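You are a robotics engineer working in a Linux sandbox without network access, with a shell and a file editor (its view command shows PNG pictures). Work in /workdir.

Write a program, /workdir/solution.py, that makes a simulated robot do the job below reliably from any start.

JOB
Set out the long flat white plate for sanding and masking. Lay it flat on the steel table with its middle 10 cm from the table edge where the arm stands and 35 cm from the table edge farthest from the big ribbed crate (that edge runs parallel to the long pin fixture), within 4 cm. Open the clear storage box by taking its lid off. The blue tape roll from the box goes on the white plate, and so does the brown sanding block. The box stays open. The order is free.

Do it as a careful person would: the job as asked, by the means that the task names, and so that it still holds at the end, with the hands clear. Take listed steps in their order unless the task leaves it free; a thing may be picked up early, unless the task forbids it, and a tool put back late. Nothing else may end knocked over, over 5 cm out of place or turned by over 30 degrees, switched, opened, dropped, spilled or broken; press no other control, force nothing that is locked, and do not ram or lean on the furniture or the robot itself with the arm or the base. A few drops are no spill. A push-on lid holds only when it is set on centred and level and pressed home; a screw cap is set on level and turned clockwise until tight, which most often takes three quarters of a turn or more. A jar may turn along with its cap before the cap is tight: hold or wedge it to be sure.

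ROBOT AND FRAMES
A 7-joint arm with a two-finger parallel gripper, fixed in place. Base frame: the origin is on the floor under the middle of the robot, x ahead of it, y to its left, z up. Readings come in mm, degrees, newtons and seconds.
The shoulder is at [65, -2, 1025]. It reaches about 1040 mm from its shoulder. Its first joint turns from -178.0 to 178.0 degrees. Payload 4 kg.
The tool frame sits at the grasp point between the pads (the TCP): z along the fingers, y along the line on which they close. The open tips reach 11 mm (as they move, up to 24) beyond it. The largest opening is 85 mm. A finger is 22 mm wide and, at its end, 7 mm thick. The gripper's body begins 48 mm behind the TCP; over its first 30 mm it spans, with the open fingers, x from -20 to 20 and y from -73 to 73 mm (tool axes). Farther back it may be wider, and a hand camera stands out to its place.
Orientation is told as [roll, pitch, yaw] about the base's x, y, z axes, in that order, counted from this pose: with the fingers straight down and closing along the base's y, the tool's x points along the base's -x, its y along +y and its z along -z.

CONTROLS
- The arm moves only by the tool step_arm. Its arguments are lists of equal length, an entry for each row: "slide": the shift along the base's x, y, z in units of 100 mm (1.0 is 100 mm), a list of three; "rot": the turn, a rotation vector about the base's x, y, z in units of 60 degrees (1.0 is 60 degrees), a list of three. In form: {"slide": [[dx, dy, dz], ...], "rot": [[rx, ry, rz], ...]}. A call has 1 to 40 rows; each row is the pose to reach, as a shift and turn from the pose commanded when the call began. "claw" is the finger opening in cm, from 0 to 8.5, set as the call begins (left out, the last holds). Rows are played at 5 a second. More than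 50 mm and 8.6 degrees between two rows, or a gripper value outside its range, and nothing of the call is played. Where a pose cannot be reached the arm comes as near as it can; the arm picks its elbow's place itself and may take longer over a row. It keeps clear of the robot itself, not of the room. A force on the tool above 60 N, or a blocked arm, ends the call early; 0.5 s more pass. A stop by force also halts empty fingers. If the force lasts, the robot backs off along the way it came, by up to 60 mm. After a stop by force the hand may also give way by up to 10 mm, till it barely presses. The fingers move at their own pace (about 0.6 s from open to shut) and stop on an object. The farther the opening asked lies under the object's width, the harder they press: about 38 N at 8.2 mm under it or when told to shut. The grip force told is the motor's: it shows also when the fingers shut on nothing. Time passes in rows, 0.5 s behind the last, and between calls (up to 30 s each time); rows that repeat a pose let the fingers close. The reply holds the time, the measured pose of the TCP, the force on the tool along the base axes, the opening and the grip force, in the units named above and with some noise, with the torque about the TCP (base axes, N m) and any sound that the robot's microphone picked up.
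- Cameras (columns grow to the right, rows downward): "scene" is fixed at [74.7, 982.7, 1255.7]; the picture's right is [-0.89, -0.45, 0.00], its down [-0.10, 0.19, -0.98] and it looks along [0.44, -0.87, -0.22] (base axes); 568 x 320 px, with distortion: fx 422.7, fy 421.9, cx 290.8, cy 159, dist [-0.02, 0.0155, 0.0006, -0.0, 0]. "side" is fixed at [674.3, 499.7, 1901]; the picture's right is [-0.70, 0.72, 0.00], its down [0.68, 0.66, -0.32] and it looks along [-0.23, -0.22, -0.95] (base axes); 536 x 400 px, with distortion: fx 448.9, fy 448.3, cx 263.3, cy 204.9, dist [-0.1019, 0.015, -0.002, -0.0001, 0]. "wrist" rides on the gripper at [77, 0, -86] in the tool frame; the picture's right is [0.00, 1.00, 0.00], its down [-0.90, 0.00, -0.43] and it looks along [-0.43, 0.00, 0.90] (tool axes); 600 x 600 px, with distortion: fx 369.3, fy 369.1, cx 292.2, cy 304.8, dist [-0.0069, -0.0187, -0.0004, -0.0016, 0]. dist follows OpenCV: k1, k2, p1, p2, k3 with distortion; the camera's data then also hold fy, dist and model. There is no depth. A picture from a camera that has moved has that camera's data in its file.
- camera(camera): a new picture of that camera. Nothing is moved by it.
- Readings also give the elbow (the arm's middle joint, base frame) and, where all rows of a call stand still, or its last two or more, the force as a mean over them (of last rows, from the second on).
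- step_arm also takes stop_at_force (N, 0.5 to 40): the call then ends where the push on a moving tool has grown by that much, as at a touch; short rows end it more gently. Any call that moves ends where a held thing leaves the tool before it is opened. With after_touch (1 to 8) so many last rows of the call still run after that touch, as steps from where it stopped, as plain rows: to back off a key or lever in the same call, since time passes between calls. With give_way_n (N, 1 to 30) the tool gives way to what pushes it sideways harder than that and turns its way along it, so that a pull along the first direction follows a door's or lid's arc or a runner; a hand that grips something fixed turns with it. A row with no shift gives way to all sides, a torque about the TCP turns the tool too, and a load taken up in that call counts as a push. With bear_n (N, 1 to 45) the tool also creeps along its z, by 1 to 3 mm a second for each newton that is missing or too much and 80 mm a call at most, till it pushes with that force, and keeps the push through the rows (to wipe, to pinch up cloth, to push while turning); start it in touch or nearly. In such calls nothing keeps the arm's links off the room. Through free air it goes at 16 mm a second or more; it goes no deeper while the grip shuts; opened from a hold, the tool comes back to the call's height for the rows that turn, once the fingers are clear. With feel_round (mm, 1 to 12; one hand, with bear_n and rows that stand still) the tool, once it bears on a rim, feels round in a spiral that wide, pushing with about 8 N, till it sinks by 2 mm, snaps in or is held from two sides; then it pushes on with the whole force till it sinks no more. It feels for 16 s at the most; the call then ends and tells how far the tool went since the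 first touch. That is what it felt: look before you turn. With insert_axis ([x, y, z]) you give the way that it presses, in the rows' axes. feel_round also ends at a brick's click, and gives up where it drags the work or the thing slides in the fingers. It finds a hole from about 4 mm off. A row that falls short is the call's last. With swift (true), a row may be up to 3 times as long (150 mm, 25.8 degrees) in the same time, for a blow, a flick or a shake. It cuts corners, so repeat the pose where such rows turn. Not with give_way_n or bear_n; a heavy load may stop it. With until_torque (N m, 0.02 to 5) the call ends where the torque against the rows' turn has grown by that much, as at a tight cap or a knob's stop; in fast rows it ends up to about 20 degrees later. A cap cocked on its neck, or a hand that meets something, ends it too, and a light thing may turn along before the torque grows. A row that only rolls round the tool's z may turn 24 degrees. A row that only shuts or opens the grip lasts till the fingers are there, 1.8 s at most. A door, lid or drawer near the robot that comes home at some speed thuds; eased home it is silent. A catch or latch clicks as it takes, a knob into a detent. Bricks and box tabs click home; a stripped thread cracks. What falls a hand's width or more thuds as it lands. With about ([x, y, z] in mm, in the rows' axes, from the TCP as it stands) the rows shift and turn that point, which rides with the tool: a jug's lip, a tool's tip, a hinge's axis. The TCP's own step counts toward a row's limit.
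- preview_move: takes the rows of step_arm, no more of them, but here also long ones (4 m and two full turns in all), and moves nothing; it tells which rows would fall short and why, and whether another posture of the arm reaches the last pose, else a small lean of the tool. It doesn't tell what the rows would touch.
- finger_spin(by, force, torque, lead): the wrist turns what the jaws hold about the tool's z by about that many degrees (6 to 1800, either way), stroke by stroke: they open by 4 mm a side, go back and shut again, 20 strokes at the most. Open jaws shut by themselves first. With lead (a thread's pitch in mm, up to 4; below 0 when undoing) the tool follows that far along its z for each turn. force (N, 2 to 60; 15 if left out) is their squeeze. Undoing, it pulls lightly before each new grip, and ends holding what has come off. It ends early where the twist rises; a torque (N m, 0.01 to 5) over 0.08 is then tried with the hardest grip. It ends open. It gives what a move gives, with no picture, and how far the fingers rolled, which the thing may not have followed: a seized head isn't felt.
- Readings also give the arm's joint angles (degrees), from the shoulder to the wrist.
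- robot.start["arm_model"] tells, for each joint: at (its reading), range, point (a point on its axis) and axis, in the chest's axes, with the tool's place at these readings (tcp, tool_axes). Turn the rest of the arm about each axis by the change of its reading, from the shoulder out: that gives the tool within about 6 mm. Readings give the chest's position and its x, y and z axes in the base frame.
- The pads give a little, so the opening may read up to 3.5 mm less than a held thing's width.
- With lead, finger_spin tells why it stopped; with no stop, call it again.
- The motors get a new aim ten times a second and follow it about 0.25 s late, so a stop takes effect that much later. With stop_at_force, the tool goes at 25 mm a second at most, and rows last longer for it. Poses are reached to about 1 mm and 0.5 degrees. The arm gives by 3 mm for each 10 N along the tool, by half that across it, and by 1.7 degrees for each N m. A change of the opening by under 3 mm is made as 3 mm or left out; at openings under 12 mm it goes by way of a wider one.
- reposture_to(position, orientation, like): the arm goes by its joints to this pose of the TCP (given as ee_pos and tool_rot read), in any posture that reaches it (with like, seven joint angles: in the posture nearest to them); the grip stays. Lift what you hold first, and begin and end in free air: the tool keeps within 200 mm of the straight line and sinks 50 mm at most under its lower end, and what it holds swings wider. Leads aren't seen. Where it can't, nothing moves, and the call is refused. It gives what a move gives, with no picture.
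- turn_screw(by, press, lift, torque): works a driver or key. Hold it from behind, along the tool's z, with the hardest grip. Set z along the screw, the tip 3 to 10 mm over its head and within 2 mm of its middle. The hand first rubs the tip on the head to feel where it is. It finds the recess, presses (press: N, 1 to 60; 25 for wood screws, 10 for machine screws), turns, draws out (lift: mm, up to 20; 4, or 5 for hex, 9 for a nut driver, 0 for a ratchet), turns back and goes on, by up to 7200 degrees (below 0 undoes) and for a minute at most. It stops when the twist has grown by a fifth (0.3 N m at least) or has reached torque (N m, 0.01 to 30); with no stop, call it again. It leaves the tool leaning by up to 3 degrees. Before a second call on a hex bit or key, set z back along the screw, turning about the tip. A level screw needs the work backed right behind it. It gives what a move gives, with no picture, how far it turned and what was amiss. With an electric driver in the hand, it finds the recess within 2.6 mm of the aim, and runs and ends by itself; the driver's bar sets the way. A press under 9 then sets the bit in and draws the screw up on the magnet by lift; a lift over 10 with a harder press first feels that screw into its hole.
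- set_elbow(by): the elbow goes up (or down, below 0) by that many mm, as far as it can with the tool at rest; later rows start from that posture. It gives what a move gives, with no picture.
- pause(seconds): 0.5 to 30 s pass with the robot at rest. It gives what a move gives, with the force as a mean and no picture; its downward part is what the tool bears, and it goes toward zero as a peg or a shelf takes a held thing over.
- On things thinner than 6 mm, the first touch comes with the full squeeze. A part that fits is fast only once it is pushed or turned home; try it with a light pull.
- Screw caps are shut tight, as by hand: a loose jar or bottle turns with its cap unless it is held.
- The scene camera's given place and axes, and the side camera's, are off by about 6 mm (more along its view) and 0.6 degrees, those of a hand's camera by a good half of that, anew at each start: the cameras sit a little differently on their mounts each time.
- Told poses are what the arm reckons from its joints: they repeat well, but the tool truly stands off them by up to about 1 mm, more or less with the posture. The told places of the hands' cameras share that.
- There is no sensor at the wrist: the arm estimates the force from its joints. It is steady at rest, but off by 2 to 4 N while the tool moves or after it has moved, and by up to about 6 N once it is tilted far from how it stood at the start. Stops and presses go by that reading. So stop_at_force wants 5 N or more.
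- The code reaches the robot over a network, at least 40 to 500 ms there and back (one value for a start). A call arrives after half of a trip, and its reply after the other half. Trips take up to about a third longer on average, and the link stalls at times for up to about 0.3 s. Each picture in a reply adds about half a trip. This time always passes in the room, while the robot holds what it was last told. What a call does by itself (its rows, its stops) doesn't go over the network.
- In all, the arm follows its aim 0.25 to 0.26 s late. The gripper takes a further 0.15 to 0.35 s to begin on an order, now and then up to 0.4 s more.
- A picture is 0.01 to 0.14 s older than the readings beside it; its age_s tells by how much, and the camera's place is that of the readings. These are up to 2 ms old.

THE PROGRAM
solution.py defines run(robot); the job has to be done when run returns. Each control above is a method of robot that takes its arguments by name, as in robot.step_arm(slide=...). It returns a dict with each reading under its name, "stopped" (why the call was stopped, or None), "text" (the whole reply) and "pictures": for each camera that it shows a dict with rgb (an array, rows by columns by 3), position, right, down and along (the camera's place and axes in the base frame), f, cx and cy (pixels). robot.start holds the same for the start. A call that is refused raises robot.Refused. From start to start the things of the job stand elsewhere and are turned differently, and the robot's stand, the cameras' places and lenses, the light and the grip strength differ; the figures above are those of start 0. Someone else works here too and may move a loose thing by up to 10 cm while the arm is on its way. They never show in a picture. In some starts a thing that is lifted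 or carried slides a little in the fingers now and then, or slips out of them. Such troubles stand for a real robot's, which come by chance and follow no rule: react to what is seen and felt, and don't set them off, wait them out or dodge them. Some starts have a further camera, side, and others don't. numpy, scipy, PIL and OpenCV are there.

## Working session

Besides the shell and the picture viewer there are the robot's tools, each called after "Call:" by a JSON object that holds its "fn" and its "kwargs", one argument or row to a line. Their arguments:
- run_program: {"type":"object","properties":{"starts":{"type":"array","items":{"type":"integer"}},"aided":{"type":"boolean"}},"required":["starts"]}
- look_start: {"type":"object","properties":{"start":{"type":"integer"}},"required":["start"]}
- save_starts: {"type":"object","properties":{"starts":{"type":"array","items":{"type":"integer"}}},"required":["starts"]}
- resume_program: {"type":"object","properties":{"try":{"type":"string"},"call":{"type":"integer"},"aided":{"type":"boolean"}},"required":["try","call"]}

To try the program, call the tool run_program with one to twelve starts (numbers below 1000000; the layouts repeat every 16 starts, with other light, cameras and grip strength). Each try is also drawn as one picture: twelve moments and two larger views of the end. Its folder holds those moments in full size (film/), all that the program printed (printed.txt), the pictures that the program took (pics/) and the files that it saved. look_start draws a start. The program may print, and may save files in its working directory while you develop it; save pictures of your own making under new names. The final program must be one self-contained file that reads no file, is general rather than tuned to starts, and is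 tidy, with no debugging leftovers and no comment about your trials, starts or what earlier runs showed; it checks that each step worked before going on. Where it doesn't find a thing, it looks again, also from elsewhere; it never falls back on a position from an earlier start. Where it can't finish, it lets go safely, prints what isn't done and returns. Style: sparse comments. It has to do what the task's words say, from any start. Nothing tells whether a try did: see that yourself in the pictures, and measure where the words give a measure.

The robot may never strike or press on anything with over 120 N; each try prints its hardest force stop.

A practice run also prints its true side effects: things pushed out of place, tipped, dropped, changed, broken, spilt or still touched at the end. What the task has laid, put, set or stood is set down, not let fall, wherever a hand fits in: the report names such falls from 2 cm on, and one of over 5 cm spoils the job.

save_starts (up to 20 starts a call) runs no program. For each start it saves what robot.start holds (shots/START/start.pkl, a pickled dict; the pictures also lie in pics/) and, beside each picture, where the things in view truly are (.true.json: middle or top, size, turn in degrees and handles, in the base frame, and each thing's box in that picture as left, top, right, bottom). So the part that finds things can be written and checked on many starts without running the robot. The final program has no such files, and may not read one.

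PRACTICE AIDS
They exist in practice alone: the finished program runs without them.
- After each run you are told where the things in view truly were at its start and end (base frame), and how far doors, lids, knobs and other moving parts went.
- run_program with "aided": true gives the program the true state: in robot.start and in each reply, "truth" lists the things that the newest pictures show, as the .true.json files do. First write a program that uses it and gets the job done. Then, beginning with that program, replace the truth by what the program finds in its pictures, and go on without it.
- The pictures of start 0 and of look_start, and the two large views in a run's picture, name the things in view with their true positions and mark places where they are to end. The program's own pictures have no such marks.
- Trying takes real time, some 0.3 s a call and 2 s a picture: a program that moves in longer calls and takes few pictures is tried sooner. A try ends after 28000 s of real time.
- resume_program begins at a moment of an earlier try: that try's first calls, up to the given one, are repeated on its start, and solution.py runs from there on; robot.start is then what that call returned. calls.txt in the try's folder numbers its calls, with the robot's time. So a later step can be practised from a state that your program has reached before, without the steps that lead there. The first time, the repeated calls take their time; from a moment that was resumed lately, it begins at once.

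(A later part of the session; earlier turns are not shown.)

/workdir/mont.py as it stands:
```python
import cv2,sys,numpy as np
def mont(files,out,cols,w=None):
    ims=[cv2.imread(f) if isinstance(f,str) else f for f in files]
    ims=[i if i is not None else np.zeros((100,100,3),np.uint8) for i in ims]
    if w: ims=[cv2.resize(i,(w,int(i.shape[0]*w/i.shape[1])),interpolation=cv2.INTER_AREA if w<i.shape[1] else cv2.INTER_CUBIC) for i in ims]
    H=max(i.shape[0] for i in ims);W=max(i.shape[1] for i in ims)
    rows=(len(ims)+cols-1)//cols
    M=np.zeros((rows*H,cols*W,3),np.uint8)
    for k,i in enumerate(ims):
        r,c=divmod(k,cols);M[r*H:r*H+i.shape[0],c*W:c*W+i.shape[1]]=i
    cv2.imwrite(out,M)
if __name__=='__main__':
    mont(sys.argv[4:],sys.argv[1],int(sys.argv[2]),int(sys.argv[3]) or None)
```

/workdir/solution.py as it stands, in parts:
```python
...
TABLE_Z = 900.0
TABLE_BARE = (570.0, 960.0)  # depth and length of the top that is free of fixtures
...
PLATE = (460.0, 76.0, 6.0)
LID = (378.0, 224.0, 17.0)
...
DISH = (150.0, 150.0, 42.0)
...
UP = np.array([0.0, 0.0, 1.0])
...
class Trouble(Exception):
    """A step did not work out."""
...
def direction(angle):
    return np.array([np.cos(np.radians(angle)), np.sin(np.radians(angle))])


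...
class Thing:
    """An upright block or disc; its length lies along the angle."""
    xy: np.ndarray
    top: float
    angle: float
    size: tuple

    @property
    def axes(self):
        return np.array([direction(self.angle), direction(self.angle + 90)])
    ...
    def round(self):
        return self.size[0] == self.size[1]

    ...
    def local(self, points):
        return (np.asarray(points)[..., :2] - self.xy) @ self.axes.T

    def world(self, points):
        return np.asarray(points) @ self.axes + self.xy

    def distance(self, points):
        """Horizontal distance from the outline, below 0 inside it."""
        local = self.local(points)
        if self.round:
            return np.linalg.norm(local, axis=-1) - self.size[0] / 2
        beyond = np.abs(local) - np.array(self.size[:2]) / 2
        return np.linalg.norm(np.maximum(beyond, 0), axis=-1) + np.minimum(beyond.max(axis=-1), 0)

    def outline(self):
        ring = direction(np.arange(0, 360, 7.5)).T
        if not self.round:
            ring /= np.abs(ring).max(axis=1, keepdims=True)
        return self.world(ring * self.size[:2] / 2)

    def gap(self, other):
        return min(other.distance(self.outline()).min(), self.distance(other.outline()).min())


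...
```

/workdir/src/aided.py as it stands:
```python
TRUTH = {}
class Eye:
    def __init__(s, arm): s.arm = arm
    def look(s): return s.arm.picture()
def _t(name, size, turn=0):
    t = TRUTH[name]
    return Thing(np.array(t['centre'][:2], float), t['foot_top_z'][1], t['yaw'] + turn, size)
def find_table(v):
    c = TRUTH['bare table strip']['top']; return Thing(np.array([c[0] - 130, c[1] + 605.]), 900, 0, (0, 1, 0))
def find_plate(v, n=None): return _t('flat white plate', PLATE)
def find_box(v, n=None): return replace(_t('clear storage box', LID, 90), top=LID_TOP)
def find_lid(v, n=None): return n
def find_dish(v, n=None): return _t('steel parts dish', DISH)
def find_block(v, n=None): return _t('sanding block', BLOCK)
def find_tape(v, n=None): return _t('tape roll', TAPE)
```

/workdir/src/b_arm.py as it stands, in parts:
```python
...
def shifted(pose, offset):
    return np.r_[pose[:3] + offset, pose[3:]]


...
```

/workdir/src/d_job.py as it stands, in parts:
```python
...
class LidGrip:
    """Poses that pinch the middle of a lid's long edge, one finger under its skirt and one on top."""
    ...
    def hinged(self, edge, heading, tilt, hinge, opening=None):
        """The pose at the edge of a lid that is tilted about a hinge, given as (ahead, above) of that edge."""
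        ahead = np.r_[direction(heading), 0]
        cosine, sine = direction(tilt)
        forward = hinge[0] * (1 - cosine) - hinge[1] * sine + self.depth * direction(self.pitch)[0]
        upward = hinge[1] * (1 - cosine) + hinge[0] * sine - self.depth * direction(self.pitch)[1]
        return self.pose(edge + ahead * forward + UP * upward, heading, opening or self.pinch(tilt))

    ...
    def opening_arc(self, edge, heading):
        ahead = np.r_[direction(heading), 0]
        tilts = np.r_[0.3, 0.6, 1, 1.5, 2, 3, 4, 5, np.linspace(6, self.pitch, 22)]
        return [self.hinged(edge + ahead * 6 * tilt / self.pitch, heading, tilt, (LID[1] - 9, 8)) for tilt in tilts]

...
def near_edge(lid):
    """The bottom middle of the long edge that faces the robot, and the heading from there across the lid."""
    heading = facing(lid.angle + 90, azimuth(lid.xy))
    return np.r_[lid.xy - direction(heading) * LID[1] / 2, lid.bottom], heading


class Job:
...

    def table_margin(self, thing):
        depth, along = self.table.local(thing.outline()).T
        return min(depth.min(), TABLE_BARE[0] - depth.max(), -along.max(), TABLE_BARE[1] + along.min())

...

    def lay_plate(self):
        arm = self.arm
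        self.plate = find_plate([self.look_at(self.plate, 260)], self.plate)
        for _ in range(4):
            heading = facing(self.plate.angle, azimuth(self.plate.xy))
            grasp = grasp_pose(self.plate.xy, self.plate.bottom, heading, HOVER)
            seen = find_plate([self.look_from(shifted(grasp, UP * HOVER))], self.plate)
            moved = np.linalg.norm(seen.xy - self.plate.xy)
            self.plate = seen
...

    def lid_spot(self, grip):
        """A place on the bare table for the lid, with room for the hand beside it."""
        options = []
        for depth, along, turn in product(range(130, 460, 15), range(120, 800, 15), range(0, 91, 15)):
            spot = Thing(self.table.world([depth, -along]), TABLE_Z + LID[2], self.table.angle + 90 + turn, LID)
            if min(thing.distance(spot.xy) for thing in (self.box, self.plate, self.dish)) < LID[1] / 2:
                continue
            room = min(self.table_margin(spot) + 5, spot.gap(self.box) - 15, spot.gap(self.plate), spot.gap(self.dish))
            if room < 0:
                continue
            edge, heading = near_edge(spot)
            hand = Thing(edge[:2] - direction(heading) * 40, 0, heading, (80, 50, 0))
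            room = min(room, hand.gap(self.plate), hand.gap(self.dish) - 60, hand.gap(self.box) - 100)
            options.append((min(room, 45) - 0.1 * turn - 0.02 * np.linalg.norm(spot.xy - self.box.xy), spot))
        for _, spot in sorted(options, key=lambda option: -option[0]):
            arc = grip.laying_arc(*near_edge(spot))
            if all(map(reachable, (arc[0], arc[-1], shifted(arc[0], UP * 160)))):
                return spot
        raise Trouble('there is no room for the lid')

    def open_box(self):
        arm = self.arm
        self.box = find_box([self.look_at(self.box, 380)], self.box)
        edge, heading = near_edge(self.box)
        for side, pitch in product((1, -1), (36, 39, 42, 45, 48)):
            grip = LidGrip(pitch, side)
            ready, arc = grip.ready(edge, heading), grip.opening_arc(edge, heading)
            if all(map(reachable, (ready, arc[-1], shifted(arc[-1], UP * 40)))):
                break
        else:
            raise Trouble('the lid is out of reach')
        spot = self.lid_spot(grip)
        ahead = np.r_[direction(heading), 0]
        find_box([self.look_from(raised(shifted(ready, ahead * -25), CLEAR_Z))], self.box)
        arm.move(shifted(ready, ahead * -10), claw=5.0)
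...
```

```bash
cd /workdir/src && python3 - <<'E'
import re
s=open('a_head.py').read()
s=s.replace("""        return min(other.distance(self.outline()).min(), self.distance(other.outline()).min())""","""        return np.minimum(other.distance(self.outline()).min(axis=-1), self.distance(other.outline()).min(axis=-1))""")
s=s.replace('''"""An upright block or disc; its length lies along the angle."""''','''"""An upright block or disc whose length lies along the angle. xy may hold many places, shaped (n, 1, 2)."""''')
open('a_head.py','w').write(s)
s=open('d_job.py').read()
a=s.index("    def table_margin"); b=s.index("    def lay_plate")
s=s[:a]+'''    def lid_grip(self):
        edge, heading = near_edge(self.box)
        for side, pitch in product((1, -1), (36, 39, 42, 45, 48)):
            grip = LidGrip(pitch, side)
            top = grip.opening_arc(edge, heading)[-1]
            if all(map(reachable, (grip.ready(edge, heading), top, shifted(top, UP * 40)))):
                return grip
        raise Trouble('the lid is out of reach')

    def lid_spot(self, plate, grip):
        """The roomiest place on the bare table where the hand can lay the lid, and how much room it has."""
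        places = self.table.world(list(product(range(130, 460, 10), range(-800, -120, 10))))[:, None]
        options = []
        for turn in range(0, 61, 10):
            heading = self.table.angle + turn
            lids = Thing(places, TABLE_Z + LID[2], heading + 90, LID)
            hands = Thing(places - direction(heading) * (LID[1] / 2 + 25), 0, heading, (50, 40, 0))
            depth, along = self.table.local(lids.outline()).T
            room = np.min([depth.min(axis=0), TABLE_BARE[0] - depth.max(axis=0), 25 - along.max(axis=0) / 3,
                           TABLE_BARE[1] + along.min(axis=0), lids.gap(self.box) - 10, lids.gap(plate),
                           lids.gap(self.dish), hands.gap(plate), hands.gap(self.dish) - 60,
                           hands.gap(self.box) - 90], axis=0)
            merit = np.minimum(room, 45) - 0.1 * turn - 0.02 * self.box.distance(places[:, 0])
            options += [(merit[i], room[i], replace(lids, xy=places[i, 0])) for i in np.flatnonzero(room > 3)]
        for _, room, spot in sorted(options, key=lambda option: -option[0]):
            edge, heading = near_edge(spot)
            poses = [grip.hinged(edge, heading, tilt, (LID[1], 0)) for tilt in (0, grip.pitch)]
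            if all(map(reachable, poses + [shifted(poses[1], UP * 160)])):
                return spot, room
        return None, 0

    def plate_spot(self):
        """At the goal, clear of the dish and the box, and as nearly along the table's edge as room allows."""
        shifts = np.array([(0, 0)] + [direction(angle) * size for angle in range(0, 360, 30) for size in (7, 14)])
        options = []
        for turn in range(-90, 90, 5):
            spots = Thing((self.goal + shifts)[:, None], TABLE_Z + PLATE[2], self.table.angle + 90 + turn, PLATE)
            room = np.minimum(spots.gap(self.dish), spots.gap(self.box) - 8)
            cost = 10 * np.maximum(0, 18 - room) + 1.5 * np.linalg.norm(shifts, axis=1) + abs(turn)
            best = cost.argmin()
            if room[best] > 4:
                options.append((cost[best], replace(spots, xy=spots.xy[best, 0])))
        if not options:
            raise Trouble('there is no room for the plate')
        options.sort(key=lambda option: option[0])
        if self.box_open:
            return options[0][1]
        grip, chosen, lowest = self.lid_grip(), None, np.inf
        for cost, spot in options:
            if cost < lowest:
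                cost += 4 * max(0, 22 - self.lid_spot(spot, grip)[1])
                if cost < lowest:
                    chosen, lowest = spot, cost
        return chosen

'''+s[b:]
a=s.index("    def lid_spot(self, grip)"); b=s.index("    def open_box")
s=s[:a]+s[b:]
a=s.index("        for side, pitch in product((1, -1), (36, 39, 42, 45, 48)):\n            grip = LidGrip(pitch, side)\n            ready, arc"); b=s.index("        ahead = np.r_[direction(heading), 0]\n        find_box(")
s=s[:a]+'''        grip = self.lid_grip()
        ready = grip.ready(edge, heading)
        spot, _ = self.lid_spot(self.plate, grip)
        if spot is None:
            raise Trouble('there is no room for the lid')
'''+s[b:]
open('d_job.py','w').write(s)
E
cat > /workdir/mk.sh <<'E'
#!/bin/bash
# usage: mk.sh aided | dev | final
cd /workdir/src
case $1 in
aided) cat a_head.py b_arm.py aided.py d_job.py dev.py > ../solution.py;;
dev) cat a_head.py b_arm.py c_eye.py d_job.py dev.py > ../solution.py;;
final) cat a_head.py b_arm.py c_eye.py d_job.py > ../solution.py;;
esac
python3 -m py_compile ../solution.py
E
chmod +x /workdir/mk.sh; cd ..; ./mk.sh aided; cat > plan_test.py <<'E'
exec(open('solution.py').read())
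import time
from mont import mont
Bs=[(642,211),(642,237),(642,287),(686,185),(642,60),(660,135),(642,125),(589,185),(692,66),(642,260),(760,135),(693,85),(642,220),(642,194),(642,52),(642,199)]
Es=[(240,850),(240,900),(240,900),(240,950),(240,900),(290,900),(240,850),(240,950),(290,900),(240,950),(290,900),(240,850),(240,950),(240,900),(240,850),(240,850)]
ims=[]
for k,(B,E) in enumerate(zip(Bs,Es)):
    j=Job.__new__(Job);B=np.array(B,float);j.box_open=False
    j.table=Thing(np.array(E,float),900,0,(0,1,0));j.box=Thing(B,1035,96,LID);j.dish=Thing(B+(-282,15),942,0,DISH)
    t=time.time();j.plate=s=j.plate_spot();t1=time.time()
    grip=j.lid_grip();l,room=j.lid_spot(s,grip)
    print(k,'plate',(s.xy-j.goal).round(),s.angle,'gap %.0f %.0f'%(s.gap(j.dish),s.gap(j.box)),'lid',grip.pitch,l and (l.xy,l.angle),'room %.0f'%room,'%.1f'%(t1-t))
    im=np.full((330,450,3),255,np.uint8)
    def px(P): P=np.array(P,float);return np.c_[(1000-P[:,1])/3,(950-P[:,0])/3].astype(np.int32)
    cv2.polylines(im,[px(j.table.world([(0,0),(580,0),(580,-975),(258,-975),(258,-1205),(0,-1205)]))],True,(0,0,0))
    for th,c in ((j.box,(0,128,0)),(j.dish,(0,0,255)),(s,(255,0,0)),(l,(128,0,128))):
        if th: cv2.polylines(im,[px(th.outline())],True,c)
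    cv2.putText(im,str(k),(5,20),0,.7,(0,0,0));ims.append(im)
mont(ims,'v/a.png',4)
E
python3 plan_test.py
```

```text
0 plate [0. 0.] 65 gap 21 164 lid 36 (array([620., 630.]), 100) room 17 11.0
1 plate [0. 0.] 120 gap 26 27 lid 36 (array([560., 670.]), 110) room 30 9.1
2 plate [-7. 12.] 125 gap 14 22 lid 36 (array([520., 700.]), 110) room 20 35.7
3 plate [0. 0.] 90 gap 97 177 lid 36 (array([610., 620.]), 100) room 46 2.3
4 plate [0. 0.] 90 gap 170 157 lid 36 (array([650., 510.]), 90) room 48 2.3
5 plate [0. 0.] 90 gap 95 101 lid 36 (array([670., 580.]), 100) room 46 2.3
6 plate [0. 0.] 90 gap 55 133 lid 36 (array([630., 570.]), 90) room 46 2.3
7 plate [0. 0.] 90 gap 95 80 lid 36 (array([610., 630.]), 100) room 45 2.3
8 plate [0. 0.] 90 gap 164 154 lid 36 (array([700., 510.]), 90) room 45 2.3
9 plate [0. 0.] 90 gap 20 133 lid 36 (array([580., 690.]), 110) room 25 2.5
10 plate [0. 0.] 90 gap 102 201 lid 36 (array([670., 570.]), 100) room 47 2.4
11 plate [0. 0.] 90 gap 98 184 lid 36 (array([650., 530.]), 90) room 48 2.3
12 plate [0. 0.] 90 gap 60 133 lid 36 (array([590., 670.]), 110) room 42 2.3
13 plate [0. 0.] 90 gap 36 133 lid 36 (array([590., 630.]), 100) room 44 2.3
14 plate [0. 0.] 90 gap 128 139 lid 36 (array([650., 500.]), 90) room 48 2.3
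15 plate [0. 0.] 65 gap 28 170 lid 36 (array([630., 620.]), 100) room 25 2.3
```

View /workdir/v/a.png

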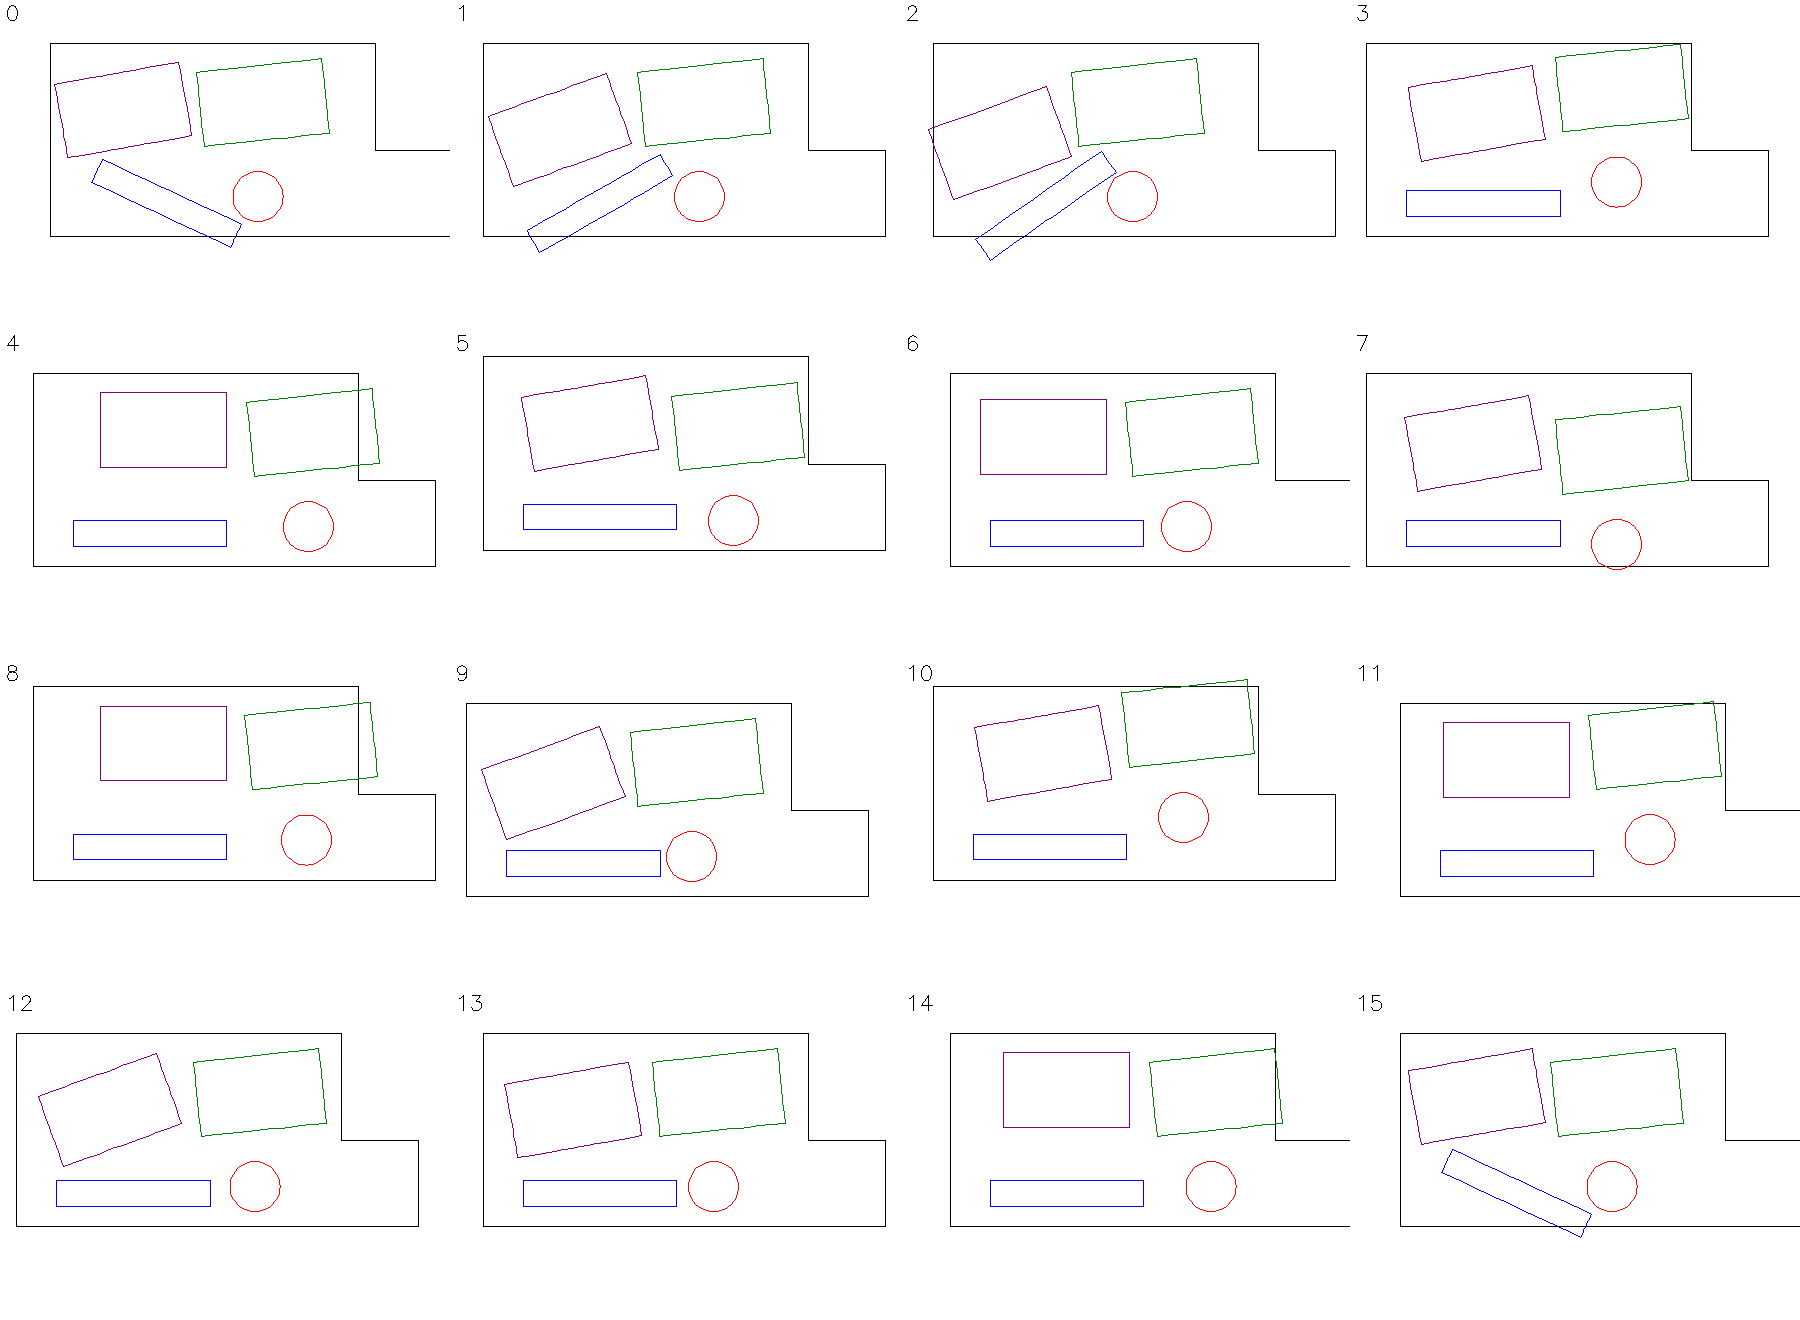

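Call:
{"fn": "run_program", "kwargs": {
  "starts": [3,0],
  "aided": true
}}

```text
start 3: the program ran to its end; ended at 56 s after 30 calls; force stops 0; side effects: white plate is still touched; picture: runs/010_start3/film.png
truly, at the start (base frame, mm): flat white plate middle [664.0, 180.0, 1038.0], turned 180.0 degrees; bare table strip top [370.0, 345.0, 900.0], turned 180.0 degrees; clear storage box middle [686.0, 185.0, 963.0], turned -174.0 degrees; tape roll middle [695.0, 293.0, 990.0], turned 180.0 degrees; sanding block middle [404.0, 200.0, 933.0], turned 180.0 degrees; steel parts dish middle [404.0, 200.0, 921.0], turned 180.0 degrees; storage box lid middle [686.0, 185.0, 1026.0], turned -174.0 degrees; label roll middle [720.0, 104.0, 960.0], turned -174.0 degrees
truly, at the end (base frame, mm): flat white plate middle [351.0, 584.0, 1063.0], turned -93.0 degrees; bare table strip top [370.0, 345.0, 900.0], turned 180.0 degrees; clear storage box middle [686.0, 185.0, 963.0], turned -174.0 degrees; tape roll middle [695.0, 293.0, 990.0], turned 180.0 degrees; sanding block middle [404.0, 200.0, 933.0], turned 180.0 degrees; steel parts dish middle [404.0, 200.0, 921.0], turned 180.0 degrees
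CRASH  (most recent call last):
  File "solution.py", line 582, in run
    try: _run(spy)
         ~~~~^^^^^
  File "solution.py", line 538, in run
    Job(robot).run()
    ~~~~~~~~~~~~~~^^
  File "solution.py", line 529, in run
    self.lay_plate()
    ~~~~~~~~~~~~~~^^
  File "solution.py", line 436, in lay_plate
    arm.move(at_height(down, arm.pose[2]), step=25)
    ~~~~~~~~^^^^^^^^^^^^^^^^^^^^^^^^^^^^^^^^^^^^^^^
  File "solution.py", line 207, in move
    if self.play(poses[first:first + 30], **options):
       ~~~~~~~~~^^^^^^^^^^^^^^^^^^^^^^^^^^^^^^^^^^^^
  File "solution.py", line 195, in play
    raise Trouble('the arm fell short of a pose')
<run_path>.Trouble: the arm fell short of a pose

start 0: the program ran to its end; ended at 214 s after 115 calls; force stops 0; side effects: none; picture: runs/010_start0/film.png
truly, at the start (base frame, mm): flat white plate middle [620.0, 206.0, 1038.0], turned 180.0 degrees; bare table strip top [370.0, 245.0, 900.0], turned 180.0 degrees; clear storage box middle [642.0, 211.0, 963.0], turned -174.0 degrees; tape roll middle [651.0, 319.0, 990.0], turned 180.0 degrees; sanding block middle [360.0, 226.0, 933.0], turned 180.0 degrees; steel parts dish middle [360.0, 226.0, 921.0], turned 180.0 degrees
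truly, at the end (base frame, mm): flat white plate middle [341.0, 500.0, 903.0], turned -114.0 degrees; bare table strip top [370.0, 245.0, 900.0], turned 180.0 degrees; clear storage box middle [644.0, 211.0, 963.0], turned -174.0 degrees; tape roll middle [370.0, 563.0, 918.0], turned 175.0 degrees; sanding block middle [316.0, 444.0, 921.0], turned -114.0 degrees; steel parts dish middle [360.0, 226.0, 921.0], turned 180.0 degrees; sealed pack of bushes middle [632.0, 318.0, 941.0], turned -174.0 degrees; storage box lid middle [634.0, 632.0, 908.0], turned -170.0 degrees; sealed pack of bushes middle [644.0, 211.0, 947.0], turned -174.0 degrees
```

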